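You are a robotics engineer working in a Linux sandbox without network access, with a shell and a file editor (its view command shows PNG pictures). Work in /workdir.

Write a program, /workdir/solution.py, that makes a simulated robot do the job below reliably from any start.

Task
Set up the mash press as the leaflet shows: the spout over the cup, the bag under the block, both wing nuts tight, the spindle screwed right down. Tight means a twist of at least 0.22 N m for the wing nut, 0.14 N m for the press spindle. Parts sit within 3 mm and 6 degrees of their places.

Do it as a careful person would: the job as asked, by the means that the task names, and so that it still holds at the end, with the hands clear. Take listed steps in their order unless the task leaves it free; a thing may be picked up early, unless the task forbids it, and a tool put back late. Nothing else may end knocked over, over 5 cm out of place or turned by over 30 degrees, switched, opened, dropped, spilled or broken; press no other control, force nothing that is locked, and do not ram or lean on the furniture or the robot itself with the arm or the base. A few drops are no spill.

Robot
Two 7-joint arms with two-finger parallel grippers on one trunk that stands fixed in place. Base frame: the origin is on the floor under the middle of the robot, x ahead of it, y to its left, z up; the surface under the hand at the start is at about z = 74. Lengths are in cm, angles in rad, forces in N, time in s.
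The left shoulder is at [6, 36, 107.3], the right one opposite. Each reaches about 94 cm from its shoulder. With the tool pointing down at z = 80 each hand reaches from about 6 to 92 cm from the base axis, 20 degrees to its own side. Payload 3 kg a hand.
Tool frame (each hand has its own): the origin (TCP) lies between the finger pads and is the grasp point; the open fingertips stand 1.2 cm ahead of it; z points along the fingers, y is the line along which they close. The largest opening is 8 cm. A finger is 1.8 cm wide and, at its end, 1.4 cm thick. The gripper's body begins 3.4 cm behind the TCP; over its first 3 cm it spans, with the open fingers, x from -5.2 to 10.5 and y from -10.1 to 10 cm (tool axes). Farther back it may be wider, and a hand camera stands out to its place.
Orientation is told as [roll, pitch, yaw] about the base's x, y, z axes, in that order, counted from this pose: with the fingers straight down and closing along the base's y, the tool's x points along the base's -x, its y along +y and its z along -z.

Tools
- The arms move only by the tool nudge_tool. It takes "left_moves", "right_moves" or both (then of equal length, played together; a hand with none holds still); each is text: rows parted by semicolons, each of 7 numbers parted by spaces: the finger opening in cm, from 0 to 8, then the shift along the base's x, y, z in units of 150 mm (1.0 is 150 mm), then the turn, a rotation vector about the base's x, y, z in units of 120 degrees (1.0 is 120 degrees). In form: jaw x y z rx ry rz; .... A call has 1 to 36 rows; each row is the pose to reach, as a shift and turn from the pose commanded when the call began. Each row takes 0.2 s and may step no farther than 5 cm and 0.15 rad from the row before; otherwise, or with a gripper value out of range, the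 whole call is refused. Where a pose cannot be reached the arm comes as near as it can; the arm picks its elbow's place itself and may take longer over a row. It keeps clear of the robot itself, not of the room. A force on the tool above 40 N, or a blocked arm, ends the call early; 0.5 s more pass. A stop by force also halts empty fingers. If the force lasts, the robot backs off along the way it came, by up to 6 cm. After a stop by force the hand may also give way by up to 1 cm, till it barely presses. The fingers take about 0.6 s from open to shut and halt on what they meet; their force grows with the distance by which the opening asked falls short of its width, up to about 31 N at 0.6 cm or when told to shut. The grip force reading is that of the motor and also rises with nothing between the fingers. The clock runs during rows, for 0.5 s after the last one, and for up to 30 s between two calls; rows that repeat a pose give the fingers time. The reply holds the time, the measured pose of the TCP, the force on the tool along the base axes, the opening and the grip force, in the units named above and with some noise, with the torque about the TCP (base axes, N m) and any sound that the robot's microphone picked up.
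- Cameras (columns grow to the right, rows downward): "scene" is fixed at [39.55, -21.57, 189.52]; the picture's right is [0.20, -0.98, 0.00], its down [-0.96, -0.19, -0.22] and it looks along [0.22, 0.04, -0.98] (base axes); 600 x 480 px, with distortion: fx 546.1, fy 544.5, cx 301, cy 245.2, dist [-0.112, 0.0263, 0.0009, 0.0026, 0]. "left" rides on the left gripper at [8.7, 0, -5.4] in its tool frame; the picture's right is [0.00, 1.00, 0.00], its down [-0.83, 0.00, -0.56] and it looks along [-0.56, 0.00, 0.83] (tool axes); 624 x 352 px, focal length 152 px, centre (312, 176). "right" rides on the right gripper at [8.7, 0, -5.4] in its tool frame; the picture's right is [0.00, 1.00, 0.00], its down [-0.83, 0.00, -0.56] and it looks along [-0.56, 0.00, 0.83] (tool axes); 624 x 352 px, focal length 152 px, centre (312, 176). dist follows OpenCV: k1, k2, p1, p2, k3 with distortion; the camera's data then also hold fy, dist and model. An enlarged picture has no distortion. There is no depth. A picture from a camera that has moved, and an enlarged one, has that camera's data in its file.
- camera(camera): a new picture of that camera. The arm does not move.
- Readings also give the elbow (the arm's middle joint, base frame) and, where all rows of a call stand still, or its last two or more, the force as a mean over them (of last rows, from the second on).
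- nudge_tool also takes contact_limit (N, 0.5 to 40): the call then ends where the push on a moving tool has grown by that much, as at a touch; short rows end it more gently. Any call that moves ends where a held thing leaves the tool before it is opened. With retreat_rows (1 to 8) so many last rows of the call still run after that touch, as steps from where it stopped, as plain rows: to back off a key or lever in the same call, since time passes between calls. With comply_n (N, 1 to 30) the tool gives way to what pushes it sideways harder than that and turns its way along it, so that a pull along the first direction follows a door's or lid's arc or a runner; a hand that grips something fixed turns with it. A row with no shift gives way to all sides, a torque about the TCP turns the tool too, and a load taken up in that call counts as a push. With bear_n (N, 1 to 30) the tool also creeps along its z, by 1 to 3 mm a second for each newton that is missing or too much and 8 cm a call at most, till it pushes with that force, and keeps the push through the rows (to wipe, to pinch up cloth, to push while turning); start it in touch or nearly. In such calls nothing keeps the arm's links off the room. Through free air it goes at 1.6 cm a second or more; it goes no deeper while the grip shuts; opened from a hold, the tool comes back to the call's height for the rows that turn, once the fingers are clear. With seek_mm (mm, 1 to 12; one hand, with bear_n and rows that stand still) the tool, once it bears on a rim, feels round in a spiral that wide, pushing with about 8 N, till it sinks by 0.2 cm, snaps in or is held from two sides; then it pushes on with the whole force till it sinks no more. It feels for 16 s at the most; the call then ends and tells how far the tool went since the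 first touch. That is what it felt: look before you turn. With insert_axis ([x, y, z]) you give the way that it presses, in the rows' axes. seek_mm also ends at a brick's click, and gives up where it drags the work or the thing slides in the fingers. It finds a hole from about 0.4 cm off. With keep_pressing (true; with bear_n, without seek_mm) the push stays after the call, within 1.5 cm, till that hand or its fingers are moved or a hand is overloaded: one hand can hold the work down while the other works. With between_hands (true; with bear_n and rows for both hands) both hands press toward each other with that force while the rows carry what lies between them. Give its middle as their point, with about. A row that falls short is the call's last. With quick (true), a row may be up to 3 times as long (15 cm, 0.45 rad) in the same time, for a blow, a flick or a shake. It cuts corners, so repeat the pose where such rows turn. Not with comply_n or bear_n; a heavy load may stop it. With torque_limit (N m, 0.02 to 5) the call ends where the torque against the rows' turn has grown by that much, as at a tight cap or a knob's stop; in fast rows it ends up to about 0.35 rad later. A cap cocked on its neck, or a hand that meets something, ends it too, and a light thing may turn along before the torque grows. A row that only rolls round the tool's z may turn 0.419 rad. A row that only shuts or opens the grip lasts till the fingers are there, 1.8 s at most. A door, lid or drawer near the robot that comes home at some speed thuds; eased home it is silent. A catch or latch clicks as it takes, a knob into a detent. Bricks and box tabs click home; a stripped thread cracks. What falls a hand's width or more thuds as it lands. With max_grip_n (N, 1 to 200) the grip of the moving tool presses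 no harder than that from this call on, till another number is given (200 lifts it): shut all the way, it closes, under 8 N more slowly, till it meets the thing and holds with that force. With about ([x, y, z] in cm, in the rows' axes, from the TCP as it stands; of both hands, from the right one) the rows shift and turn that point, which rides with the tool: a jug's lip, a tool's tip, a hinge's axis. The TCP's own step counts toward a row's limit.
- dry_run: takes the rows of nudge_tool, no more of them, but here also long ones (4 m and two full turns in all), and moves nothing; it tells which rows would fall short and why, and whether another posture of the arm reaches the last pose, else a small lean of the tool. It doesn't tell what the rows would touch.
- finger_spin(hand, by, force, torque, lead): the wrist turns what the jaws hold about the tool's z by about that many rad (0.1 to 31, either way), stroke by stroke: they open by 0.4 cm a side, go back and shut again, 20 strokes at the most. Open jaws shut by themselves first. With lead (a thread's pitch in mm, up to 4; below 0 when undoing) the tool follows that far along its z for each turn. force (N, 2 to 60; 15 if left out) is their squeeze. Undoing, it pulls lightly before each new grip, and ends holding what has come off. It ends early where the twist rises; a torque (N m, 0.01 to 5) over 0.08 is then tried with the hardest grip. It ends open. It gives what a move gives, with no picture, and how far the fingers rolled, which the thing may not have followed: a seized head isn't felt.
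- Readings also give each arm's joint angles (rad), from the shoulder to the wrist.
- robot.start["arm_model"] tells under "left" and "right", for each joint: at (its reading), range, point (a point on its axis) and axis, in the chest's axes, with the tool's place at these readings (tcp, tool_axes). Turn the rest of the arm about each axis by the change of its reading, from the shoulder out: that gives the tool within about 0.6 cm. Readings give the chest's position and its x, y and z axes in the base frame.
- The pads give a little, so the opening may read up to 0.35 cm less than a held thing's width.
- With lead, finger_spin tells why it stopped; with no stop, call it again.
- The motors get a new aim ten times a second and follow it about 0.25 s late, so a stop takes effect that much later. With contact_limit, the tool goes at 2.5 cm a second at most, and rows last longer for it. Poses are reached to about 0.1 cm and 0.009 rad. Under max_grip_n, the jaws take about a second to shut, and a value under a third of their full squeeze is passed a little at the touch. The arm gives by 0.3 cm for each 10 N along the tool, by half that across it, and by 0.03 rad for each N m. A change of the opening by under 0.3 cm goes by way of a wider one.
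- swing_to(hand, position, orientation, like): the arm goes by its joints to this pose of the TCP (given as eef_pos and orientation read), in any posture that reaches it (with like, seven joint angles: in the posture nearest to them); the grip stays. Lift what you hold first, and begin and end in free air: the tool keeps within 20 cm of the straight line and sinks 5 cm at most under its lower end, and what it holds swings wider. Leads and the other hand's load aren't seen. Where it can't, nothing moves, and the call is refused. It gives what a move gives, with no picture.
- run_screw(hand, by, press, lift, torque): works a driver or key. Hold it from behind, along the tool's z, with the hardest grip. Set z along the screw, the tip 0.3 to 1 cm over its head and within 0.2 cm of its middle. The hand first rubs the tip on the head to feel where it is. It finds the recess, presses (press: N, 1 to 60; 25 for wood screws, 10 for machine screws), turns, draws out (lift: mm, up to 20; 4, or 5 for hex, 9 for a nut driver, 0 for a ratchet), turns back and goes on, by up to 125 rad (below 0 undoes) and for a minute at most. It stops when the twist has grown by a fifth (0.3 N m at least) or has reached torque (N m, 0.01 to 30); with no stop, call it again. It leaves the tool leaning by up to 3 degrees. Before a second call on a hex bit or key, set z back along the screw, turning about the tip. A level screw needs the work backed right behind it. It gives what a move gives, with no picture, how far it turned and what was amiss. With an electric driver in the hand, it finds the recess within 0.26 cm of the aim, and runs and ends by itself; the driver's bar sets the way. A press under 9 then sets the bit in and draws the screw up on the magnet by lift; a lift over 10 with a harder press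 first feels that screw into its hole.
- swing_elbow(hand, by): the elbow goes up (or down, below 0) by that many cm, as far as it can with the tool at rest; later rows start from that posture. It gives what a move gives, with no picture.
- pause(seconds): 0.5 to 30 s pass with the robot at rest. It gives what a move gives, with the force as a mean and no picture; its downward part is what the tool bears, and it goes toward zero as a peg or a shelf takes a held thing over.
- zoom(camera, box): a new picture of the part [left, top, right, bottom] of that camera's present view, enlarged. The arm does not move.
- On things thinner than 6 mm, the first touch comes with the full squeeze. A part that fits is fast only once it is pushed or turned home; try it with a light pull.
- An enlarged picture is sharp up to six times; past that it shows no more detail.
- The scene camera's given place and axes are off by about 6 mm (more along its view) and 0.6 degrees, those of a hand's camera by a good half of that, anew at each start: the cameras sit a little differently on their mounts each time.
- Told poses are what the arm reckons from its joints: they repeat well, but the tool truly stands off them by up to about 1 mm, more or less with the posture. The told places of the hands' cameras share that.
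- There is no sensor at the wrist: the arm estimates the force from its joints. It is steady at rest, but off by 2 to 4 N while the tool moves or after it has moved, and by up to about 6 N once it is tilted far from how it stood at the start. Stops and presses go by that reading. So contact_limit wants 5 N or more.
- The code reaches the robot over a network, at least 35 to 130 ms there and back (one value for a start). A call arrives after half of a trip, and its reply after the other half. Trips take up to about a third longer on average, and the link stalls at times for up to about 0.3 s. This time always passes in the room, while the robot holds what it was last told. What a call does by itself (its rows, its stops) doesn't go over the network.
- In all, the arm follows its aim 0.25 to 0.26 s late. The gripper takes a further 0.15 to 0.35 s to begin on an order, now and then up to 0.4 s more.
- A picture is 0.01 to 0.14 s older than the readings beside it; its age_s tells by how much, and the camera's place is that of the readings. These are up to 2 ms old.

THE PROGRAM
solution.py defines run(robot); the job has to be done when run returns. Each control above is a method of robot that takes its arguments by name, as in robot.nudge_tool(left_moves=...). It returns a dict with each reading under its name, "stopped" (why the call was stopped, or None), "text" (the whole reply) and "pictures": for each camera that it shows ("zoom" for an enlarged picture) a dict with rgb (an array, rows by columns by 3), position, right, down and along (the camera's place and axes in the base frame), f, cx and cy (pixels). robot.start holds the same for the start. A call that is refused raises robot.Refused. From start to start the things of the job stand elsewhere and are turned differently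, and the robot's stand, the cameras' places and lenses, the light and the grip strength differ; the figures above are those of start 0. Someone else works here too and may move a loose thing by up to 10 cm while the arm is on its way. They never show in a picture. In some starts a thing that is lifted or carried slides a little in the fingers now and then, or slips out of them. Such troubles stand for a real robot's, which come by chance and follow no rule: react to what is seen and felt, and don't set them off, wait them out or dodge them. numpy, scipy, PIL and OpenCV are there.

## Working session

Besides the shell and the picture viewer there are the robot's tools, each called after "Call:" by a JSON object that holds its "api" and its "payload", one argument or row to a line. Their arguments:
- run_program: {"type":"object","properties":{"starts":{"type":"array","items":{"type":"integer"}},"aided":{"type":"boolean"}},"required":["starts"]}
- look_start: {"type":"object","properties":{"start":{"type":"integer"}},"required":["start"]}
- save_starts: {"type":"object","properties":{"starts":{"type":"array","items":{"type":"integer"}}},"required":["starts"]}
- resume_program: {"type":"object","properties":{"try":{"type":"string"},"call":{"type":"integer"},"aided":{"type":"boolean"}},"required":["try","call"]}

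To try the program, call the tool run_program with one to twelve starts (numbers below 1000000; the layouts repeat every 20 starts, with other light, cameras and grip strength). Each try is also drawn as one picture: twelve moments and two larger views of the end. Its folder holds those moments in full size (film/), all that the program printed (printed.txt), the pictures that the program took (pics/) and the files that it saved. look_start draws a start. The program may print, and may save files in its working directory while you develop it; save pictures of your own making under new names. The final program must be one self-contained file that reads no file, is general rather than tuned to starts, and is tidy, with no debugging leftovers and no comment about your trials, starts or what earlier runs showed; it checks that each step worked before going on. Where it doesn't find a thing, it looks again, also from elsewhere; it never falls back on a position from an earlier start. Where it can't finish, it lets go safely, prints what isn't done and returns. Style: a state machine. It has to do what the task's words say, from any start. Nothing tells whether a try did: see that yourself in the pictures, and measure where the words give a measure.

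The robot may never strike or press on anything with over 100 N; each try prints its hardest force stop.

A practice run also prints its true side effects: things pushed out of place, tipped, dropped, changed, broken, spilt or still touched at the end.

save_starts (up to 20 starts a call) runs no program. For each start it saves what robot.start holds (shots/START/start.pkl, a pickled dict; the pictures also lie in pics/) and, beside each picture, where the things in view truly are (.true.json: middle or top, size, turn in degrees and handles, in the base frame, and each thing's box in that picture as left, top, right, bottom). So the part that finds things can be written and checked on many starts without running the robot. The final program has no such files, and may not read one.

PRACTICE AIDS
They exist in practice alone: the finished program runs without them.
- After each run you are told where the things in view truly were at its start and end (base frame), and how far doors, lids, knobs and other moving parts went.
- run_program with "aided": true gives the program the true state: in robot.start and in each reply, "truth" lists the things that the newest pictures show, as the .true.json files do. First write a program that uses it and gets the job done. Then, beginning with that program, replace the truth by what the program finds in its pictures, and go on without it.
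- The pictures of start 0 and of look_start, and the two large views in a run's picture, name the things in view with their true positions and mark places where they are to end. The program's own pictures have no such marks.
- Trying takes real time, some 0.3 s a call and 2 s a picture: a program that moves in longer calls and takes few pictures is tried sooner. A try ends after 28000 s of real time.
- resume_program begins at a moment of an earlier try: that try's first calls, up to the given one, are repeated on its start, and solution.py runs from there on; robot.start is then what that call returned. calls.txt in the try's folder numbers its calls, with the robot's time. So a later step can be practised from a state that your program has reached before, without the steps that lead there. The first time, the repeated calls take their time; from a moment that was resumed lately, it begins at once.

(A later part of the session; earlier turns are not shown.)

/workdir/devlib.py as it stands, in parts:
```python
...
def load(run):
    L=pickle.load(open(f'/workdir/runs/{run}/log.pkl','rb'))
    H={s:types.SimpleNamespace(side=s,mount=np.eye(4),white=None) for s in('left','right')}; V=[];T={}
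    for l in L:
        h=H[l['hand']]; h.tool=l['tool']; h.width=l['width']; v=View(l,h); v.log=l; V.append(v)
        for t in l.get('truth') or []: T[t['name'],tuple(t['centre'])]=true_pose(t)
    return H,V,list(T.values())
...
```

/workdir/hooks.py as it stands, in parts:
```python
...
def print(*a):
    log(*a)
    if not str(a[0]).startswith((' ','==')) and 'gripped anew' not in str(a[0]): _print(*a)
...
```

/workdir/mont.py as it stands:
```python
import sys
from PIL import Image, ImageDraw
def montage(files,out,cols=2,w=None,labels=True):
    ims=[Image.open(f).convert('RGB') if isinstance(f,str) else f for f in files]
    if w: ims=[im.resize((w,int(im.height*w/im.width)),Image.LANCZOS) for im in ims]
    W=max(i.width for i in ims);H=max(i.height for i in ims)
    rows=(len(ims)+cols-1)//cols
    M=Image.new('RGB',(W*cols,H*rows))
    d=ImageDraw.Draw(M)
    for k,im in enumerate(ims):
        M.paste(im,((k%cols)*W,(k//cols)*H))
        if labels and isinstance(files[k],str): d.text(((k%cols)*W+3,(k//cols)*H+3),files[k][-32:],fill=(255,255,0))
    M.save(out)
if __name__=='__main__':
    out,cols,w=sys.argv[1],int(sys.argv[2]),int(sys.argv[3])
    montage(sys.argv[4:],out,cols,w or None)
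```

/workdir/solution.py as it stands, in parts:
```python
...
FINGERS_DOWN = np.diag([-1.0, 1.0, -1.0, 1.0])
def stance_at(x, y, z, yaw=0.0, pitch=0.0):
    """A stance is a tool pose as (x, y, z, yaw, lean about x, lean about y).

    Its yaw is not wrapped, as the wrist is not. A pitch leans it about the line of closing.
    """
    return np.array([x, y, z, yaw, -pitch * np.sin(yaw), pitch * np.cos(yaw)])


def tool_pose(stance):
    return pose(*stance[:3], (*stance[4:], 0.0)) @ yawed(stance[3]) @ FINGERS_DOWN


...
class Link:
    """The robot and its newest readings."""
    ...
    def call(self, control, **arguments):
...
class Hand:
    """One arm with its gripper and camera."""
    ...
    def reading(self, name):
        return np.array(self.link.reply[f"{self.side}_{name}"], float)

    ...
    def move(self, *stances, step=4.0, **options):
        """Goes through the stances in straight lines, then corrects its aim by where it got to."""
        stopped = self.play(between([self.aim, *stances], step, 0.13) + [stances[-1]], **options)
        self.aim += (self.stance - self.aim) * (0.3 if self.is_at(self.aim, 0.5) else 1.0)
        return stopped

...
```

```bash
cd /workdir; cat devlib.py; cat sec.sh brief.sh; ls runs | tail -20; ls runs/043*/ | head -30
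```

```text
import pickle,glob,time,sys,os,types
from PIL import Image, ImageDraw
from mont import montage
for f in sorted(glob.glob('/workdir/src/*.py')): exec(compile(open(f).read(),f,'exec'))
np.set_printoptions(precision=2,suppress=True,linewidth=170)
STARTS=list(range(20))
def true_pose(t):
    n=t['name']; x,y,z=t['centre']; a=np.radians(t['yaw'])
    if n=='drip cup': return 'cup',yawed(0,x,y,z-1.8)
    if n=='perforated barrel': return 'barrel',yawed(0,x,y,z-3.3)
    if n=='cassava mash bag': return 'bag',yawed(a,x,y,z-2.6)
    if n=='pressing block': return 'block',yawed(0,x,y,z-1.8)
    if n=='cross beam': return 'beam',yawed(a-PI/2,x,y,z-1.4)
    if n=='wing nut': return 'nut',yawed(a,x,y,z-1.2)
    if n=='drip pan': return 'pan',yawed(a+PI/2,x,y,z-1.0)@pose(1.7)
    if n=='press spindle': return 'spindle',yawed(a,x,y,z)@pose(turn=(np.radians(t['tilt']),0,0))@pose(z=-5)
    return n,yawed(a,x,y,z)
def load(run):
    L=pickle.load(open(f'/workdir/runs/{run}/log.pkl','rb'))
    H={s:types.SimpleNamespace(side=s,mount=np.eye(4),white=None) for s in('left','right')}; V=[];T={}
    for l in L:
        h=H[l['hand']]; h.tool=l['tool']; h.width=l['width']; v=View(l,h); v.log=l; V.append(v)
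        for t in l.get('truth') or []: T[t['name'],tuple(t['centre'])]=true_pose(t)
    return H,V,list(T.values())
def draw(v,items,scale=1):
    im=Image.fromarray(v.rgb.astype(np.uint8)); im=im.resize((int(im.width*scale),int(im.height*scale)),Image.BICUBIC); d=ImageDraw.Draw(im)
    for kind,P,*rest in items:
        t=Trace(v,KINDS[kind] if isinstance(kind,str) else kind,P,rest[0] if rest else ())
        for u,w in (t.pixels+.5)*scale: d.rectangle((u-.5,w-.5,u+.5,w+.5),fill=(0,255,0))
    return im
def vec(P): return np.r_[P[:3,3],np.degrees(Rotation.from_matrix(P[:3,:3]).as_rotvec())]
def loadc(k):
    H,V,T=load(f'020_start{k}')
    for h in H.values(): h.white=table_grey([v for v in V if v.hand is h])
    P,H['left'].mount,H['right'].mount=pickle.load(open(f'/workdir/tmp/cal{k}.pkl','rb'))
    return H,V,T,P
def crop(v,items,c,r,size=460):
    m=v.project(np.array(c,float)); rp=r*v.scale(np.array(c,float)); s=size/(2*rp)
    return draw(v,items,s).crop(tuple(int(x*s) for x in (*(m-rp),*(m+rp))))
def fake_link(k=0):
    st=pickle.load(open(f'/workdir/shots/{k}/start.pkl','rb'))
    return Link(types.SimpleNamespace(start=st))
def load_run(run):
    """views, snaps and hands of a dev run"""
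    L=pickle.load(open(f'/workdir/runs/{run}/views.pkl','rb')); S=pickle.load(open(f'/workdir/runs/{run}/snaps.pkl','rb'))
    H={s:types.SimpleNamespace(side=s,mount=S[-1]['hands'][s][0],white=S[-1]['hands'][s][1]) for s in('left','right')}; V={}
    for l in L:
        h=H[l['side']]; h.tool=l['tool']; h.width=l['width']; t=l['told']
        v=View(dict(rgb=l['rgb'] if l['rgb'].ndim==3 else cv2.imdecode(l['rgb'],1),f=l['focal'],cx=l['centre'][0]+.5,cy=l['centre'][1]+.5,position=t[:3,3],right=t[:3,0],down=t[:3,1],along=t[:3,2]),h); v.log=l; v.n=l['n']; V[l['n']]=v
    return V,S,H
def scene_at(S,n,which=0):
    s=[s for s in S if s['n']==n][which]; sc=Scene()
    for t,d in zip(sc.things,s['things']): vars(t).update(d)
    return sc,s
def stack(ims,cols=1):
    w=max(i.width for i in ims); h=max(i.height for i in ims); o=Image.new('RGB',(w*cols,h*-(-len(ims)//cols)))
    for k,i in enumerate(ims): o.paste(i,(k%cols*w,k//cols*h))
    return o
#!/bin/bash
# sec.sh run "START regex" "END regex"
awk -v a="$2" -v b="$3" '$0~a&&!d{p=1} p&&$0~b&&n>0{p=0;d=1} p{print;n++}' /workdir/runs/$1/log.txt | sed -E 's/stopped in row ([0-9]+) \((right|left) hand\): (.{28}).*/STOP r\1 \3/' | cut -c1-${4:-170}
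#!/bin/bash
# brief.sh run START END : section without plain moves
./sec.sh "$1" "$2" "$3" 400 | grep -v -E '^   #[0-9]+ .*q5=\S+ *$' | grep -v elbow | sed -E 's/ el=[0-9]+ q5=\S+//; s/  +/ /g' | cut -c1-${4:-200}
037_start8
037_start9
038_start12
038_start14
038_start17
038_start18
038_start19
038_start7
038_start8
038_start9
039_start9
040_start9
041_start9
042_start9
043_start20
043_start21
043_start22
043_start23
043_start24
043_start25
runs/043_start20/:
calls.txt
film
film.png
first.pkl
log.txt
pics
printed.txt
snaps.pkl
solution.py
views.pkl

runs/043_start21/:
calls.txt
film
film.png
first.pkl
log.txt
pics
printed.txt
snaps.pkl
solution.py
views.pkl

runs/043_start22/:
calls.txt
film
film.png
first.pkl
log.txt
```

```bash
cd /workdir && grep -n -B14 -A6 "#87 " runs/043_start20/log.txt | grep -v hunt | cut -c1-330
```

```text
108-   place [63.62 11.45 76.83] tilt 89.6 | true [63.7, 11.5, 76.7] yaw -69.0 tilt 91 err [-0.08 -0.05  0.13] cpu 7.1
109-== PLAN bag @79 t=216
110-   plan left hold 23 cost 5.2 grasp [64.09 11.71 77.09 -2.82 -0.4   0.33] release [ 43.9  -39.83  77.41  -4.19  -0.87  -0.5 ] seats False tipped 1.56>0.11 cpu 1.2
111-== APPROACH bag @79 t=216
112-   #80 t=229 r n22 p=[33.94, -49.99, 111.92] o=[0.0, -0.004, 0.0] F=[-1.6, 0.5, -0.3] Tz=0.03 w=5.77 el=132 q5=-0.4 
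113-   #81 t=235 l n29 p=[64.04, 11.7, 83.1] o=[0.29, -0.431, -2.883] F=[0.7, 0.5, 1.3] Tz=0.08 w=7.56 el=125 q5=0.2 
114-   belief 0.54 edge 0.72 colour 0.48 spill 0.08 views [82]
115-   place [63.78 11.34 76.83] tilt 89.6 | true [63.7, 11.5, 76.7] yaw -69.0 tilt 91 err [ 0.08 -0.16  0.13] cpu 0.4
116-== GRIP bag @82 t=235
117-   #83 t=238 l n3 p=[64.24, 11.62, 79.63] o=[0.29, -0.431, -2.892] F=[1.0, -0.4, 1.4] Tz=0.01 w=7.56 el=123 q5=0.1 
118-   #84 t=240 l n10 p=[64.27, 11.62, 77.12] o=[0.29, -0.431, -2.89] F=[0.3, 0.8, 0.0] Tz=-0.01 w=7.56 el=122 q5=0.1 
119-   #85 t=243 l n1 p=[64.28, 11.64, 77.12] o=[0.29, -0.431, -2.897] F=[0.4, 1.0, -0.1] Tz=0.14 w=5.71 el=122 q5=0.1 
120-   held [63.81 11.38 76.86] tilt 89.5 | true [63.7, 11.3, 76.7] yaw -69.0 tilt 91 err [0.11 0.08 0.16] bias 0.30 change [-0.19 -0.18 -0.   -2.25 -0.36 -0.69]
121-== CARRY bag @86 t=243
122:   #87 t=254 l n36 p=[44.99, -37.3, 111.92] o=[0.117, 0.944, 2.213] F=[2.1, -0.1, -1.7] Tz=0.01 w=5.71 el=129 q5=-0.5 stopped in row 28 (left hand): the force on the tool passed its limit at 40 N (the readings are from after the stops so far: 1, the hardest at 40 N
123-bag: could not carry it over
124-== CARRY bag @88 t=256
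125-   #89 t=264 l n22 p=[64.23, 11.57, 79.08] o=[0.292, -0.434, -2.894] F=[1.3, -1.8, -0.8] Tz=-0.13 w=5.68 el=122 q5=0.1  stops so far: 1, the hardest at 40 N
126-== SET_DOWN bag @89 t=264
127-   #90 t=266 l n9 p=[64.29, 11.55, 77.37] o=[0.29, -0.434, -2.894] F=[0.6, -0.8, -0.3] Tz=0.07 w=5.68 el=121 q5=0.0 stopped in row 9 (left hand): the force on the tool changed by as much as was asked; the commanded pose now li stops so far: 1, the hardest at 40 N
128-   #91 t=267 l n1 p=[64.29, 11.55, 77.37] o=[0.29, -0.434, -2.894] F=[0.3, -0.7, 0.6] Tz=0.1 w=7.59 el=121 q5=0.0  stops so far: 1, the hardest at 40 N
```

```bash
cd /workdir && for s in 23 24 25; do echo "--- $s"; awk '/^== /{p=($3=="nut")} p' runs/043_start$s/log.txt | grep -v hunt | grep -v -E '^   #[0-9]+ .*q5=\S+ *$' | grep -v elbow | sed -E 's/ el=[0-9]+ q5=\S+//; s/  +/ /g' | grep -v -E '^== (CARRY|SET_DOWN|PLAN|APPROACH|SEARCH|EXAMINE)|belief|search|found|press' | cut -c1-230 | head -40; done
```

```text
--- 23
 place [ 68.26 -30.12 75.2 ] tilt 0.0 | true [68.2, -30.0, 75.2] yaw 23.0 tilt 0 err [ 0.06 -0.12 0. ] cpu 0.2
== GRIP nut @101 t=251
 held [ 68.28 -30.09 75.18] tilt 0.1 | true [68.3, -30.0, 75.2] yaw 23.0 tilt 1 err [-0.02 -0.09 -0.02] bias 0.17 change [ 0.04 -0.11 0.07 -3.51 0.27 1.28]
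nut: set down to be gripped anew
 place [ 53.39 -49.77 74.89] tilt 125.9 | true [53.3, -49.7, 74.8] yaw -77.0 tilt 123 err [ 0.09 -0.07 0.09] cpu 10.3
 place [ 53.43 -49.76 74.89] tilt 123.7 | true [53.3, -49.7, 74.8] yaw -77.0 tilt 123 err [ 0.13 -0.06 0.09] cpu 6.7
 plan right hold 3 cost 8.6 grasp [ 54. -49.62 75.33 3.23 -0. 0. ] release [ 49.75 -50.01 75.93 -0. 0. 0.8 ] seats False tipped 2.16>1.36 cpu 0.1
 place [ 53.43 -49.73 74.89] tilt 123.7 | true [53.3, -49.7, 74.8] yaw -77.0 tilt 123 err [ 0.13 -0.03 0.09] cpu 0.3
== GRIP nut @131 t=331
 held [ 53.4 -49.66 74.9 ] tilt 123.6 | true [53.3, -49.7, 74.8] yaw -77.0 tilt 123 err [0.1 0.04 0.1 ] bias 0.48 change [-0.19 -0.27 -0.09 0.01 5.78 -2.42]
nut: set down to be gripped anew
 place [ 49.69 -50.02 75.01] tilt 89.4 | true [49.7, -49.9, 74.9] yaw 106.0 tilt 90 err [-0.01 -0.12 0.11] cpu 11.0
 place [ 49.71 -50.01 75. ] tilt 90.2 | true [49.7, -49.9, 74.9] yaw 106.0 tilt 90 err [ 0.01 -0.11 0.1 ] cpu 9.3
 plan right hold 3 cost 4.2 grasp [ 49.04 -50.19 75.54 0.12 0.04 -0.3 ] release [ 50.19 -50. 76.31 0. 0. 0.9 ] seats False tipped 1.57>0.37 cpu 0.4
 place [ 49.57 -49.98 75. ] tilt 90.2 | true [49.7, -49.9, 74.9] yaw 106.0 tilt 90 err [-0.13 -0.08 0.1 ] cpu 0.2
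== GRIP nut @163 t=414
nut: could not grip it
 place [ 50.76 -51.37 75. ] tilt 89.5 | true [50.7, -51.2, 74.9] yaw 127.0 tilt 90 err [ 0.06 -0.17 0.1 ] cpu 10.7
 place [ 50.73 -51.33 75. ] tilt 89.7 | true [50.7, -51.2, 74.9] yaw 127.0 tilt 90 err [ 0.03 -0.13 0.1 ] cpu 9.1
 plan right hold 3 cost 4.6 grasp [ 50.17 -51.75 75.45 0.64 0.09 -0.12] release [ 50.03 -50.05 76.77 -1.05 0.87 0.5 ] seats False tipped 1.57>0.42 cpu 0.4
 place [ 50.64 -51.33 75. ] tilt 89.7 | true [50.7, -51.2, 74.9] yaw 127.0 tilt 90 err [-0.06 -0.13 0.1 ] cpu 0.3
== GRIP nut @188 t=480
 held [ 50.71 -51.32 74.97] tilt 89.6 | true [50.7, -51.3, 74.9] yaw 127.0 tilt 90 err [ 0.01 -0.02 0.07] bias 0.21 change [-0.02 -0.05 -0.17 1.03 0.97 0.78]
nut: set down to be gripped anew
 place [ 50.32 -50.5 75.2 ] tilt 0.0 | true [50.3, -50.4, 75.2] yaw 17.0 tilt 0 err [ 0.02 -0.1 0. ] cpu 10.8
MESS nut PLAN setbacks 3
 first [ 53.43 -49.76 74.89] tilt 123.7 | true [53.3, -49.7, 74.8] yaw -77.0 tilt 123 err [ 0.13 -0.06 0.09] 
 last [ 50.32 -50.5 75.2 ] tilt 0.0 | true [50.3, -50.4, 75.2] yaw 17.0 tilt 0 err [ 0.02 -0.1 0. ]
--- 24
 place [ 58.78 -41.56 75.2 ] tilt 0.0 | true [58.8, -41.6, 75.2] yaw -149.0 tilt 0 err [-0.02 0.04 0. ] cpu 0.3
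== GRIP nut @78 t=237
 held [ 58.76 -41.58 75.19] tilt 0.1 | true [58.7, -41.6, 75.2] yaw -150.0 tilt 1 err [ 0.06 0.02 -0.01] bias 0.32 change [-0.01 -0.08 -0.08 -8.47 0.62 0.77]
nut: set down to be gripped anew
 place [ 49.93 -50.8 74.77] tilt 116.2 | true [50.0, -50.8, 74.8] yaw 4.0 tilt 123 err [-0.07 -0. -0.03] cpu 9.5
 place [ 49.98 -50.77 74.83] tilt 122.0 | true [50.0, -50.8, 74.8] yaw 4.0 tilt 123 err [-0.02 0.03 0.03] cpu 5.0
nut: no way to grip it
== SURVEY nut @103 t=296
 place [ 77.93 -31.43 75.2 ] tilt 0.0 | true [78.0, -31.5, 75.2] yaw -112.0 tilt 0 err [-0.07 0.07 0. ] cpu 1.4
MESS nut PLAN setbacks 1
 first [ 49.98 -50.77 74.83] tilt 122.0 | true [50.0, -50.8, 74.8] yaw 4.0 tilt 123 err [-0.02 0.03 0.03] 
 last [ 77.93 -31.43 75.2 ] tilt 0.0 | true [78.0, -31.5, 75.2] yaw -112.0 tilt 0 err [-0.07 0.07 0. ]
--- 25
 place [ 63.47 -39.61 75.2 ] tilt 0.0 | true [63.5, -39.5, 75.2] yaw -146.0 tilt 0 err [-0.03 -0.11 0. ] cpu 0.3
== GRIP nut @35 t=98
 held [ 63.52 -39.64 75.21] tilt 0.2 | true [63.4, -39.5, 75.2] yaw -146.0 tilt 1 err [ 0.12 -0.14 0.01] bias 0.35 change [-0.04 0.03 -0.12 0.32 -0.33 -8.1 ]
nut: set down to be gripped anew
 place [45.94 10.38 74.73] tilt 119.1 | true [45.8, 10.4, 74.8] yaw 140.0 tilt 123 err [ 0.14 -0.02 -0.07] cpu 4.7
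 place [45.89 10.41 74.87] tilt 122.5 | true [45.8, 10.4, 74.8] yaw 140.0 tilt 123 err [0.09 0.01 0.07] cpu 4.6
 plan right hold 3 cost 7.8 grasp [46.27 10.86 75.33 3.86 -0. 0. ] release [43.88 7.79 75.94 1.05 -0.69 0.4 ] seats False tipped 2.14>1.34 cpu 0.1
 place [45.97 10.47 74.87] tilt 122.5 | true [45.8, 10.4, 74.8] yaw 140.0 tilt 123 err [0.17 0.07 0.07] cpu 0.2
== GRIP nut @63 t=163
 held [45.93 10.52 74.84] tilt 122.8 | true [45.9, 10.4, 74.8] yaw 140.0 tilt 122 err [0.03 0.12 0.04] bias 0.49 change [ 0.22 0.25 -0.13 0.42 -6.22 -2.42]
nut: set down to be gripped anew
 place [44.07 7.89 75.03] tilt 88.9 | true [44.1, 7.9, 74.9] yaw -23.0 tilt 90 err [-0.03 -0.01 0.13] cpu 4.5
 place [44.06 7.91 74.99] tilt 90.2 | true [44.1, 7.9, 74.9] yaw -23.0 tilt 90 err [-0.04 0.01 0.09] cpu 4.4
 plan right hold 3 cost 3.8 grasp [43.79 7.27 75.54 1.01 0.25 -0.16] release [44. 8.2 76.32 1.57 -0.9 0. ] seats False tipped 1.57>0.37 cpu 0.6
 place [43.98 7.8 74.99] tilt 90.2 | true [44.1, 7.9, 74.9] yaw -23.0 tilt 90 err [-0.12 -0.1 0.09] cpu 0.2
== GRIP nut @89 t=226
nut: could not grip it
 place [45.49 8.03 75.03] tilt 89.9 | true [45.5, 8.1, 74.9] yaw -4.0 tilt 90 err [-0.01 -0.07 0.13] cpu 4.4
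 place [45.47 8.01 74.95] tilt 89.5 | true [45.5, 8.1, 74.9] yaw -4.0 tilt 90 err [-0.03 -0.09 0.05] cpu 4.2
 plan right hold 3 cost 3.9 grasp [45.4 7.31 75.54 1.48 0.3 -0.03] release [44. 8.23 76.32 1.57 -0.9 0. ] seats False tipped 1.56>0.36 cpu 0.4
 place [45.5 7.91 74.95] tilt 89.5 | true [45.5, 8.1, 74.9] yaw -4.0 tilt 90 err [ 0. -0.19 0.05] cpu 0.2
== GRIP nut @113 t=279
nut: could not grip it
 place [49.51 10.7 74.93] tilt 125.9 | true [49.5, 10.7, 74.8] yaw -78.0 tilt 123 err [0.01 0. 0.13] cpu 4.5
 place [49.53 10.71 74.87] tilt 123.7 | true [49.5, 10.7, 74.8] yaw -78.0 tilt 123 err [0.03 0.01 0.07] cpu 4.9
nut: no way to grip it
== SURVEY nut @134 t=323
 place [ 61.87 -51.01 75.2 ] tilt 0.0 | true [61.9, -51.0, 75.2] yaw -37.0 tilt 0 err [-0.03 -0.01 0. ] cpu 1.6
MESS nut PLAN setbacks 4
 first [45.89 10.41 74.87] tilt 122.5 | true [45.8, 10.4, 74.8] yaw 140.0 tilt 123 err [0.09 0.01 0.07] 
 last [ 61.87 -51.01 75.2 ] tilt 0.0 | true [61.9, -51.0, 75.2] yaw -37.0 tilt 0 err [-0.03 -0.01 0. ]
nut: no way to grip it
== SURVEY nut @169 t=421
 place [49.53 10.7 74.86] tilt 121.7 | true [49.5, 10.7, 74.8] yaw -78.0 tilt 123 err [ 0.03 -0. 0.06] cpu 4.3
 plan right hold 3 cost 7.6 grasp [50.11 10.82 75.33 3.36 -0. 0. ] release [43.87 7.79 75.96 1.05 -0.69 0.4 ] seats False tipped 2.12>1.32 cpu 0.1
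 place [49.6 10.75 74.86] tilt 121.7 | true [49.5, 10.7, 74.8] yaw -78.0 tilt 123 err [0.1 0.05 0.06] cpu 0.2
== GRIP nut @205 t=524
 held [49.62 10.77 74.83] tilt 121.9 | true [49.5, 10.7, 74.8] yaw -78.0 tilt 122 err [0.12 0.07 0.03] bias 0.32 change [-0.06 -0.24 -0.13 0.79 0.73 0.05]
 #211 t=540 r n9 p=[43.86, 7.78, 75.99] o=[0.002, 0.796, 1.049] F=[-0.8, -1.7, 2.9] Tz=0.24 w=4.06 stopped in row 9 (right hand): the force on the tool changed by as much as was asked; the commanded pose now l
nut: set down to be gripped anew
```

```bash
cd /workdir && grep -n "joint 1 at its end" runs/043_start2*/log.txt | cut -c1-60 | head; n=$(grep -n "joint 1 at its end" runs/043_start23/log.txt | head -1 | cut -d: -f1); sed -n "$((n-12)),$((n+22))p" runs/043_start23/log.txt | grep -v hunt | cut -c1-300
```

```text
runs/043_start23/log.txt:344:   #209 t=534 r n21 p=[80.02, -
runs/043_start23/log.txt:349:   #211 t=537 r n12 p=[77.16, -
runs/043_start23/log.txt:353:   #216 t=545 r n16 p=[73.17, -
runs/043_start23/log.txt:355:   #218 t=547 r n22 p=[73.07, -
runs/043_start23/log.txt:379:   #246 t=614 r n15 p=[68.99, -
runs/043_start23/log.txt:383:   #251 t=623 r n16 p=[72.52, -
runs/043_start25/log.txt:385:   #240 t=602 r n19 p=[37.73, 1
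runs/043_start25/log.txt:391:   #248 t=615 r n16 p=[50.81, 9
   place [ 50.32 -50.5   75.2 ] tilt 0.0 | true [50.3, -50.4, 75.2] yaw 17.0 tilt 0 err [ 0.02 -0.1   0.  ] cpu 10.8
MESS nut PLAN setbacks 3
  first [ 53.43 -49.76  74.89] tilt 123.7 | true [53.3, -49.7, 74.8] yaw -77.0 tilt 123 err [ 0.13 -0.06  0.09] 
  last  [ 50.32 -50.5   75.2 ] tilt 0.0 | true [50.3, -50.4, 75.2] yaw 17.0 tilt 0 err [ 0.02 -0.1   0.  ]
== APPROACH barrel @208 t=519
   #209 t=534 r n21 p=[80.02, -0.74, 96.39] o=[-0.017, 0.547, 3.114] F=[0.1, -1.3, 2.1] Tz=0.1 w=7.98 el=109 q5=-2.0  right hand out of reach, approached as far as the arm can: row 16 (row 16: joint 1 at its end (1 is at the shoulder); short by 1.7 cm and 0.017 rad)
barrel: could not get over it
   place [81.98  4.35 77.3 ] tilt 0.0 | true [82.0, 4.4, 77.3] yaw 77.0 tilt 0 err [-0.02 -0.05  0.  ] cpu 0.2
== SEARCH barrel @209 t=534
   #210 elbow [38.5, -36.9, 110.29] q5=-2.0 None
   #211 t=537 r n12 p=[77.16, -1.25, 98.06] o=[0.049, 0.361, -2.988] F=[-1.0, -0.6, 0.6] Tz=0.08 w=7.98 el=112 q5=-1.8  right hand out of reach, approached as far as the arm can: row 5 (row 5: joint 1 at its end (1 is at the shoulder); short by 1.0 cm and 0.087 rad)
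   #212 elbow [38.2, -36.89, 112.8] q5=-1.7 None
   #213 t=541 r n16 p=[74.94, -9.05, 100.98] o=[0.007, 0.002, 2.056] F=[0.9, 0.9, 0.8] Tz=0.01 w=7.98 el=114 q5=-1.4 
   #215 elbow [36.2, -36.8, 119.79] q5=-1.0 None
   #216 t=545 r n16 p=[73.17, -5.38, 101.07] o=[0.002, 0.0, 1.304] F=[0.6, -0.6, 0.8] Tz=0.06 w=7.98 el=116 q5=-1.3  right hand out of reach, approached as far as the arm can: row 8 (row 8: joint 1 at its end (1 is at the shoulder); short by 0.7 cm and 0.087 rad)
   #217 elbow [37.38, -36.7, 116.41] q5=-1.3 None
   #218 t=547 r n22 p=[73.07, -5.15, 101.06] o=[0.002, 0.0, 1.222] F=[0.5, -0.5, 0.0] Tz=0.19 w=7.98 el=116 q5=-1.3  right hand out of reach, approached as far as the arm can: row 2 (row 2: joint 1 at its end (1 is at the shoulder); short by 0.4 cm and 0.052 rad)
   place [81.98  4.35 77.3 ] tilt 0.0 | true [82.0, 4.4, 77.3] yaw 77.0 tilt 0 err [-0.02 -0.05  0.  ] cpu 0.2
== SURVEY barrel @218 t=547
   #219 t=551 r n19 p=[33.94, -49.97, 112.03] o=[-0.003, 0.002, 0.002] F=[-0.1, 0.7, 0.7] Tz=0.02 w=7.98 el=117 q5=-0.9 
   #220 t=554 l n9 p=[45.93, 18.97, 106.95] o=[0.004, 0.253, 0.299] F=[0.5, 1.5, 1.0] Tz=-0.06 w=6.4 el=125 q5=0.9 
   #222 t=555 l n6 p=[68.04, 12.98, 106.98] o=[0.0, 0.005, 0.004] F=[0.7, -0.9, 1.1] Tz=-0.1 w=6.4 el=123 q5=1.0 
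   #224 t=558 l n12 p=[60.01, 18.96, 106.98] o=[-0.002, 0.096, -1.271] F=[0.0, -1.4, -0.4] Tz=-0.16 w=6.4 el=129 q5=0.8 
   #226 t=562 l n14 p=[62.03, 15.02, 107.01] o=[-0.005, 0.201, -2.702] F=[0.3, 0.2, -0.7] Tz=-0.18 w=6.4 el=133 q5=0.6 
   #228 t=568 l n26 p=[33.96, 50.0, 112.04] o=[0.002, -0.002, 0.0] F=[-0.1, -0.2, 0.7] Tz=-0.24 w=6.4 el=126 q5=0.7 
   #229 t=570 r n7 p=[46.0, -26.94, 107.08] o=[-0.002, 0.251, 0.303] F=[-0.2, 1.1, 0.7] Tz=-0.09 w=7.98 el=129 q5=-0.7 
   #231 t=572 r n9 p=[61.94, -61.12, 106.96] o=[0.0, 0.002, 0.099] F=[0.2, 0.5, 0.9] Tz=0.06 w=7.98 el=124 q5=-1.0 
   #233 t=574 r n6 p=[72.02, -40.92, 106.99] o=[0.003, 0.0, 0.299] F=[0.0, -0.5, 1.3] Tz=-0.07 w=7.98 el=123 q5=-1.0 
```

```bash
cd /workdir && for s in 22 25; do echo "--- $s"; awk '/^== /{p=($3=="barrel")} p' runs/043_start$s/log.txt | grep -v -E '^   #[0-9]+ .*q5=\S+ *$' | grep -v elbow | sed -E 's/ el=[0-9]+ q5=\S+//; s/  +/ /g' | grep -v -E '^== (CARRY|SET_DOWN|PLAN|APPROACH)|press' | cut -c1-200 | head -30; done; python3 - <<'E'
import pickle
s=pickle.load(open('shots/0/start.pkl','rb'))
m=s['arm_model']['right']
for k,v in m.items(): print(k,v)
E
```

```text
--- 22
 belief 0.69 edge 0.95 colour 0.85 spill 0.24 views [35]
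 place [78.62 -8.35 77.3 ] tilt 0.0 | true [78.6, -8.2, 77.3] yaw 154.0 tilt 0 err [ 0.02 -0.15 0. ] cpu 0.4
== GRIP barrel @35 t=101
 held [78.63 -8.35 77.31] tilt 0.1 | true [78.6, -8.2, 77.3] yaw 154.0 tilt 0 err [ 0.03 -0.15 0.01] bias 0.11 change [ 0.03 -0.05 -0.06 -0.6 -0.02 0. ]
barrel: set down to be gripped anew
== SEARCH barrel @45 t=127
 hunt 0.41 [63.87 2.29 78.11] tilt 70.6 | true [45.1, 14.2, 77.5] yaw 89.0 tilt 90 err [ 18.77 -11.91 0.61]
 hunt 0.40 [63.87 1.86 77.75] tilt 88.3 | true [45.1, 14.2, 77.5] yaw 89.0 tilt 90 err [ 18.77 -12.34 0.25]
 hunt 0.40 [40.14 -3.12 94.21] tilt 28.1 | true [45.1, 14.2, 77.5] yaw 89.0 tilt 90 err [ -4.96 -17.32 16.71]
== SURVEY barrel @53 t=142
 search 0.41 [ 66.36 -87.88 77.3 ] tilt 0.0 | true [45.1, 14.2, 77.5] yaw 89.0 tilt 90 err [ 21.26 -102.08 -0.2 ]
 search 0.50 [ 70.79 -81.98 77.3 ] tilt 0.0 | true [45.1, 14.2, 77.5] yaw 89.0 tilt 90 err [ 25.69 -96.18 -0.2 ]
 search 0.41 [ 66.36 -87.88 77.3 ] tilt 0.0 | true [45.1, 14.2, 77.5] yaw 89.0 tilt 90 err [ 21.26 -102.08 -0.2 ]
 search 0.50 [ 70.79 -81.98 77.3 ] tilt 0.0 | true [45.1, 14.2, 77.5] yaw 89.0 tilt 90 err [ 25.69 -96.18 -0.2 ]
MESS barrel INSPECT setbacks 0
 first None 
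 last None
--- 25
 belief 0.84 edge 0.90 colour 0.92 spill 0.08 views [307]
 place [69.14 2. 77.3 ] tilt 0.0 | true [69.1, 2.0, 77.3] yaw 97.0 tilt 0 err [ 0.04 -0. 0. ] cpu 0.3
== GRIP barrel @307 t=742
 held [69.15 1.97 77.33] tilt 0.3 | true [69.1, 2.0, 77.3] yaw 97.0 tilt 0 err [ 0.05 -0.03 0.03] bias 0.29 change [-0.06 0.16 -0.16 0.99 0.71 0. ]
barrel: set down to be gripped anew
== SEARCH barrel @316 t=760
 #318 t=764 r n13 p=[39.34, 3.31, 95.21] o=[-0.16, -0.26, -0.579] F=[-0.6, 1.3, 2.2] Tz=-0.14 w=8.0 right hand out of reach, approached as far as the arm can: row 7 (row 7: the arm would meet the othe
 #320 t=768 r n16 p=[37.3, -5.55, 99.49] o=[-0.082, -0.005, 0.382] F=[1.2, 1.1, 2.9] Tz=-0.05 w=8.0 right hand out of reach, approached as far as the arm can: row 11 (row 11: the arm would meet the ro
 #325 t=777 r n16 p=[51.35, 2.2, 100.98] o=[0.002, 0.0, -2.691] F=[0.2, -0.8, 3.1] Tz=-0.14 w=8.0 right hand out of reach, approached as far as the arm can: row 12 (row 12: the arm would meet the othe
 place [44.03 -1.96 82.16] tilt 66.5 | true [39.8, -2.5, 77.5] yaw -109.0 tilt 90 err [4.23 0.54 4.66] cpu 0.2
== SURVEY barrel @325 t=777
 search 0.40 [42.37 -8.02 77.3 ] tilt 0.0 | true [39.8, -2.5, 77.5] yaw -109.0 tilt 90 err [ 2.57 -5.52 -0.2 ]
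 search 0.40 [42.37 -8.02 77.3 ] tilt 0.0 | true [39.8, -2.5, 77.5] yaw -109.0 tilt 90 err [ 2.57 -5.52 -0.2 ]
 hunt 0.40 [ 92.81 -46.37 81.43] tilt 60.4 | true [39.8, -2.5, 77.5] yaw -109.0 tilt 90 err [ 53.01 -43.87 3.93]
 hunt 0.40 [ 92.14 -44.71 82.07] tilt 57.6 | true [39.8, -2.5, 77.5] yaw -109.0 tilt 90 err [ 52.34 -42.21 4.57]
 hunt 0.41 [ 92.87 -47.3 81.34] tilt 49.5 | true [39.8, -2.5, 77.5] yaw -109.0 tilt 90 err [ 53.07 -44.8 3.84]
 hunt 0.44 [42.84 -2.35 77.04] tilt 85.1 | true [39.8, -2.5, 77.5] yaw -109.0 tilt 90 err [ 3.04 0.15 -0.46]
 hunt 0.42 [42.59 -2.92 76.21] tilt 92.1 | true [39.8, -2.5, 77.5] yaw -109.0 tilt 90 err [ 2.79 -0.42 -1.29]
 hunt 0.42 [42.61 -1.32 76.7 ] tilt 90.1 | true [39.8, -2.5, 77.5] yaw -109.0 tilt 90 err [ 2.81 1.18 -0.8 ]
 hunt 0.55 [ 66.85 -76.42 78.73] tilt 41.7 | true [39.8, -2.5, 77.5] yaw -109.0 tilt 90 err [ 27.05 -73.92 1.23]
 hunt 0.54 [ 64.89 -76.34 78.25] tilt 43.6 | true [39.8, -2.5, 77.5] yaw -109.0 tilt 90 err [ 25.09 -73.84 0.75]
 hunt 0.58 [ 66.96 -76.73 78.87] tilt 44.6 | true [39.8, -2.5, 77.5] yaw -109.0 tilt 90 err [ 27.16 -74.23 1.37]
 hunt 0.51 [ 67.7 -75.96 78.7 ] tilt 116.6 | true [39.8, -2.5, 77.5] yaw -109.0 tilt 90 err [ 27.9 -73.46 1.2 ]
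 hunt 0.41 [ 67.16 -74.96 79.26] tilt 99.8 | true [39.8, -2.5, 77.5] yaw -109.0 tilt 90 err [ 27.36 -72.46 1.76]
 hunt 0.55 [ 68.01 -76.63 78.02] tilt 115.7 | true [39.8, -2.5, 77.5] yaw -109.0 tilt 90 err [ 28.21 -74.13 0.52]
 hunt 0.47 [ 66.83 -76.42 78.23] tilt 98.5 | true [39.8, -2.5, 77.5] yaw -109.0 tilt 90 err [ 27.03 -73.92 0.73]
 hunt 0.46 [ 66.98 -76.29 78.34] tilt 102.5 | true [39.8, -2.5, 77.5] yaw -109.0 tilt 90 err [ 27.18 -73.79 0.84]
 hunt 0.49 [ 68.17 -76.75 77.79] tilt 91.5 | true [39.8, -2.5, 77.5] yaw -109.0 tilt 90 err [ 28.37 -74.25 0.29]
 hunt 0.57 [ 67.37 -77.9 79.98] tilt 46.8 | true [39.8, -2.5, 77.5] yaw -109.0 tilt 90 err [ 27.57 -75.4 2.48]
== EXAMINE barrel @349 t=825
at [-0.05411, -0.61977, -0.04835, 2.38778, -0.02775, 1.37183, -0.08779]
range [[-2.86234, 2.86234], [-1.72788, 1.72788], [-2.86234, 2.86234], [0.10472, 3.03687], [-2.86234, 2.86234], [-0.57596, 3.12414], [-3.64774, 2.07694]]
point [[6.0, -36.0, 0.0], [6.0, -36.0, 0.0], [-12.33, -35.01, 25.72], [-5.65, -35.77, 30.51], [33.45, -39.45, 31.05], [33.45, -39.45, 31.05], [42.23, -40.21, 20.36]]
axis [[0.0, 0.0, 1.0], [0.054, 0.9985, 0.0], [-0.5801, 0.0314, 0.814], [0.0933, 0.9952, 0.0281], [0.9767, -0.086, -0.1964], [0.0879, 0.9961, 0.001], [0.0014, 0.0008, -1.0]]
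slides [False, False, False, False, False, False, False]
tcp [42.24, -40.2, 10.36]
tool_axes [[-1.0, 0.0003, -0.0014], [0.0003, 1.0, 0.0008], [0.0014, 0.0008, -1.0]]
```

```bash
cd /workdir && sed -n 207,212p runs/043_start23/calls.txt | cut -c1-300; ls runs/043_start23/pics | head -5; grep -h "q5=" runs/043_start23/log.txt | grep " r n" | sed -E 's/^ +#([0-9]+) .* p=\[([0-9]+)[^,]*, (-?[0-9]+)[^,]*, ([0-9]+)[^]]*\] o=\[[^,]*, [^,]*, (-?[0-9].[0-9]).* el=([0-9]+) q5=(\S+).*/\1:\2,\3,\4 y\5 e\6 q\7/' | tr '\n' ';' | cut -c1-5000
```

```text
207 518.7 s nudge_tool
208 518.8 s zoom
209 533.9 s nudge_tool
210 534.8 s swing_elbow
211 536.6 s nudge_tool
212 537.5 s swing_elbow
000_left.json
000_left.png
000_right.json
000_right.png
000_scene.json
1:33,-50,112 y0.0 e135 q-0.2;11:49,-31,105 y0.0 e140 q0.0;13:65,-66,106 y-0.1 e133 q0.1;15:76,-45,106 y-0.0 e131 q0.0;17:73,-18,105 y0.3 e129 q-0.1;19:64,-28,106 y1.5 e138 q-0.0;21:71,-38,105 y3.0 e136 q-0.1;23:61,-21,106 y-1.3 e138 q-0.0;25:72,-14,100 y-1.2 e131 q-0.0;27:72,-14,100 y0.3 e131 q-0.2;29:72,-14,100 y1.8 e130 q-0.3;31:72,-14,100 y-2.8 e129 q-0.5;33:55,-8,86 y-0.4 e132 q0.5;34:52,-7,82 y-1.0 e131 q0.6;36:52,-7,79 y-1.0 e129 q0.7;37:52,-7,76 y-1.0 e128 q0.7;38:52,-7,76 y-1.0 e128 q0.7;40:42,-9,83 y0.2 e132 q-1.0;41:42,-9,81 y0.2 e130 q-1.0;42:42,-9,81 y0.2 e130 q-1.0;43:41,-7,83 y0.2 e131 q-1.0;44:38,-1,100 y-0.9 e140 q-0.0;46:35,-15,100 y0.5 e138 q-0.2;48:49,-18,100 y2.1 e139 q-0.2;50:52,-4,101 y-2.5 e138 q0.1;52:57,-18,97 y-2.8 e138 q0.2;54:50,-31,98 y1.9 e139 q-0.3;56:38,-25,98 y0.3 e138 q-0.3;58:44,-12,97 y-1.2 e140 q-0.0;60:33,-50,112 y-0.0 e129 q-0.5;74:38,-1,100 y-0.9 e139 q0.3;76:35,-15,101 y0.5 e138 q0.3;78:49,-18,100 y2.1 e140 q0.0;80:52,-4,100 y-2.5 e138 q-0.0;82:79,-31,100 y-0.2 e131 q-0.1;83:81,-33,81 y-0.5 e121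 q0.0;85:81,-33,78 y-0.5 e119 q0.0;86:81,-33,75 y-0.5 e117 q0.1;87:81,-33,75 y-0.5 e117 q0.1;89:73,-34,79 y-0.6 e125 q0.1;91:73,-34,79 y-0.6 e125 q0.1;92:72,-24,100 y-1.5 e132 q0.2;94:62,-34,100 y0.0 e138 q0.1;96:73,-44,100 y1.6 e132 q0.1;98:79,-34,100 y-3.1 e127 q-0.1;100:68,-30,81 y1.9 e127 q0.4;102:68,-30,78 y1.9 e125 q0.5;103:68,-30,75 y1.9 e123 q0.5;104:68,-30,75 y1.9 e123 q0.5;106:50,-49,81 y0.1 e123 q0.0;108:50,-49,79 y0.1 e123 q-0.1;109:50,-49,79 y0.1 e123 q-0.1;110:52,-49,81 y0.1 e123 q-0.1;111:52,-40,100 y-1.8 e140 q-0.1;113:40,-46,100 y-0.3 e137 q-0.5;116:46,-59,101 y1.2 e139 q-0.3;118:59,-53,100 y2.8 e137 q0.2;120:62,-52,97 y2.8 e135 q0.4;122:50,-59,98 y1.2 e138 q0.4;124:43,-47,98 y-0.2 e129 q0.9;127:55,-40,98 y-1.8 e139 q0.1;129:54,-48,85 y2.5 e129 q-1.0;130:54,-49,81 y-3.0 e125 q-1.2;133:53,-49,77 y-3.0 e132 q-0.5;134:53,-49,75 y-3.0 e129 q-0.8;135:53,-49,75 y-3.0 e129 q-0.8;138:49,-50,77 y0.0 e123 q-0.6;140:49,-49,75 y0.0 e123 q-0.6;141:49,-49,75 y-0.0 e123 q-0.6;142:51,-50,78 y-0.0 e122 q-0.6;144:53,-40,100 y-1.8 e139 q0.2;146:40,-46,100 y-0.3 e137 q0.4;149:47,-59,100 y1.2 e139 q0.2;151:59,-52,100 y2.8 e138 q-0.1;153:59,-52,97 y2.8 e137 q-0.2;155:46,-59,97 y1.2 e139 q0.1;157:40,-46,97 y-0.3 e135 q0.6;160:52,-40,98 y-1.8 e138 q0.4;162:49,-50,81 y0.1 e135 q-0.5;164:48,-50,78 y0.1 e133 q-0.4;165:48,-50,75 y0.1 e131 q-0.2;166:48,-50,75 y0.1 e131 q-0.2;167:48,-50,75 y0.1 e131 q-0.2;168:48,-50,81 y0.1 e135 q-0.1;169:52,-40,100 y-1.8 e139 q0.3;171:40,-46,100 y-0.3 e137 q0.4;174:46,-59,101 y1.2 e140 q0.2;176:59,-52,101 y2.8 e138 q-0.1;178:60,-54,97 y2.8 e136 q-0.2;180:47,-60,98 y1.2 e139 q0.1;182:41,-47,97 y-0.3 e137 q0.6;185:54,-41,98 y-1.8 e138 q0.3;187:50,-51,81 y0.6 e132 q-0.8;190:50,-51,77 y0.6 e132 q-0.3;191:50,-51,75 y0.6 e131 q-0.4;192:50,-51,75 y0.6 e131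 q-0.4;194:50,-50,78 y-1.0 e122 q0.0;196:50,-50,76 y-1.0 e122 q0.1;197:50,-50,76 y-1.0 e122 q0.1;198:50,-51,79 y-1.0 e122 q0.0;200:53,-40,100 y-1.8 e139 q0.2;202:40,-46,100 y-0.3 e137 q0.4;205:46,-59,101 y1.2 e140 q0.2;207:59,-53,101 y2.8 e138 q-0.1;209:80,-0,96 y3.1 e109 q-2.0;211:77,-1,98 y-2.9 e112 q-1.8;213:74,-9,100 y2.0 e114 q-1.4;216:73,-5,101 y1.3 e116 q-1.3;218:73,-5,101 y1.2 e116 q-1.3;219:33,-49,112 y0.0 e117 q-0.9;229:46,-26,107 y0.3 e129 q-0.7;231:61,-61,106 y0.0 e124 q-1.0;233:72,-40,106 y0.2 e123 q-1.0;235:69,-13,107 y0.6 e123 q-1.0;237:59,-22,107 y1.8 e121 q-1.1;239:68,-32,106 y-2.9 e116 q-1.4;241:57,-16,106 y-1.0 e130 q-0.8;244:64,0,100 y-1.0 e124 q-0.9;246:68,-0,98 y-0.0 e115 q-1.3;248:74,-9,98 y2.0 e114 q-1.4;251:72,-3,98 y-3.1 e115 q-1.3;252:33,-49,111 y-0.0 e119 q-0.8;262:46,-36,108 y-0.3 e131 q-0.6;264:63,-70,108 y-0.4 e126 q-0.9;266:73,-50,108 y-0.3 e126 q-0.9;268:71,-23,108 y0.0 e126 q-0.8;270:61,-33,109 y1.2 e124 q-1.0;272:68,-43,109 y2.7 e120 q-1.3;274:59,-27,109 y-1.6 e137 q-0.4;277:66,5,97 y-1.0 e124 q0.6;279:71,-1,98 y0.4 e125 q0.4;281:74,-9,98 y2.0 e126 q0.2;283:71,-1,98 y-2.6 e126 q0.0;285:33,-49,112 y-0.0 e135 q-0.2;
```

```bash
cd /workdir && cat src/*.py > solution.py && cat >> solution.py <<'E'

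def run(robot):
    np.set_printoptions(precision=2,suppress=True,linewidth=200)
    link=Link(robot); h=Hand(link,'right')
    def show(t): print(t,f"t={link.reply['time']:.1f}",h.stance,h.reading('joint angles'),h.reading('elbow'),link.reply['stopped'],[l[:150] for l in link.reply['text'].split('\n') if not l.startswith(('time','left_','right_','chest','left joints','right joints','stopped'))])
    def swing(st,like):
        t=tool_pose(st); o=Rotation.from_matrix((t@FINGERS_DOWN)[:3,:3]).as_euler('xyz')
        link.call('swing_to',hand='right',position=list(map(float,st[:3])),orientation=list(map(float,o)),like=like); h.aim=h.stance
    N=stance_at(56,-36,112)
    h.move(N); show('neutral')
    for q in (2.7,-2.7):
        swing(N,[q,0,-q,1.9,0,1.3,0]); show('wound')
        h.move(stance_at(78,-10,105)); show('far')
        h.move(N); show('back')
        swing(N,[0,0,0,1.9,0,1.3,0]); show('unwound')
        swing(N,[q,0,-q,1.9,0,1.3,0]); show('wound')
        h.move(stance_at(34,-50,112)); show('park')
        swing(N,[0,0,0,1.9,0,1.3,0]); show('unwound from park')
E
```

```text
(no output)
```

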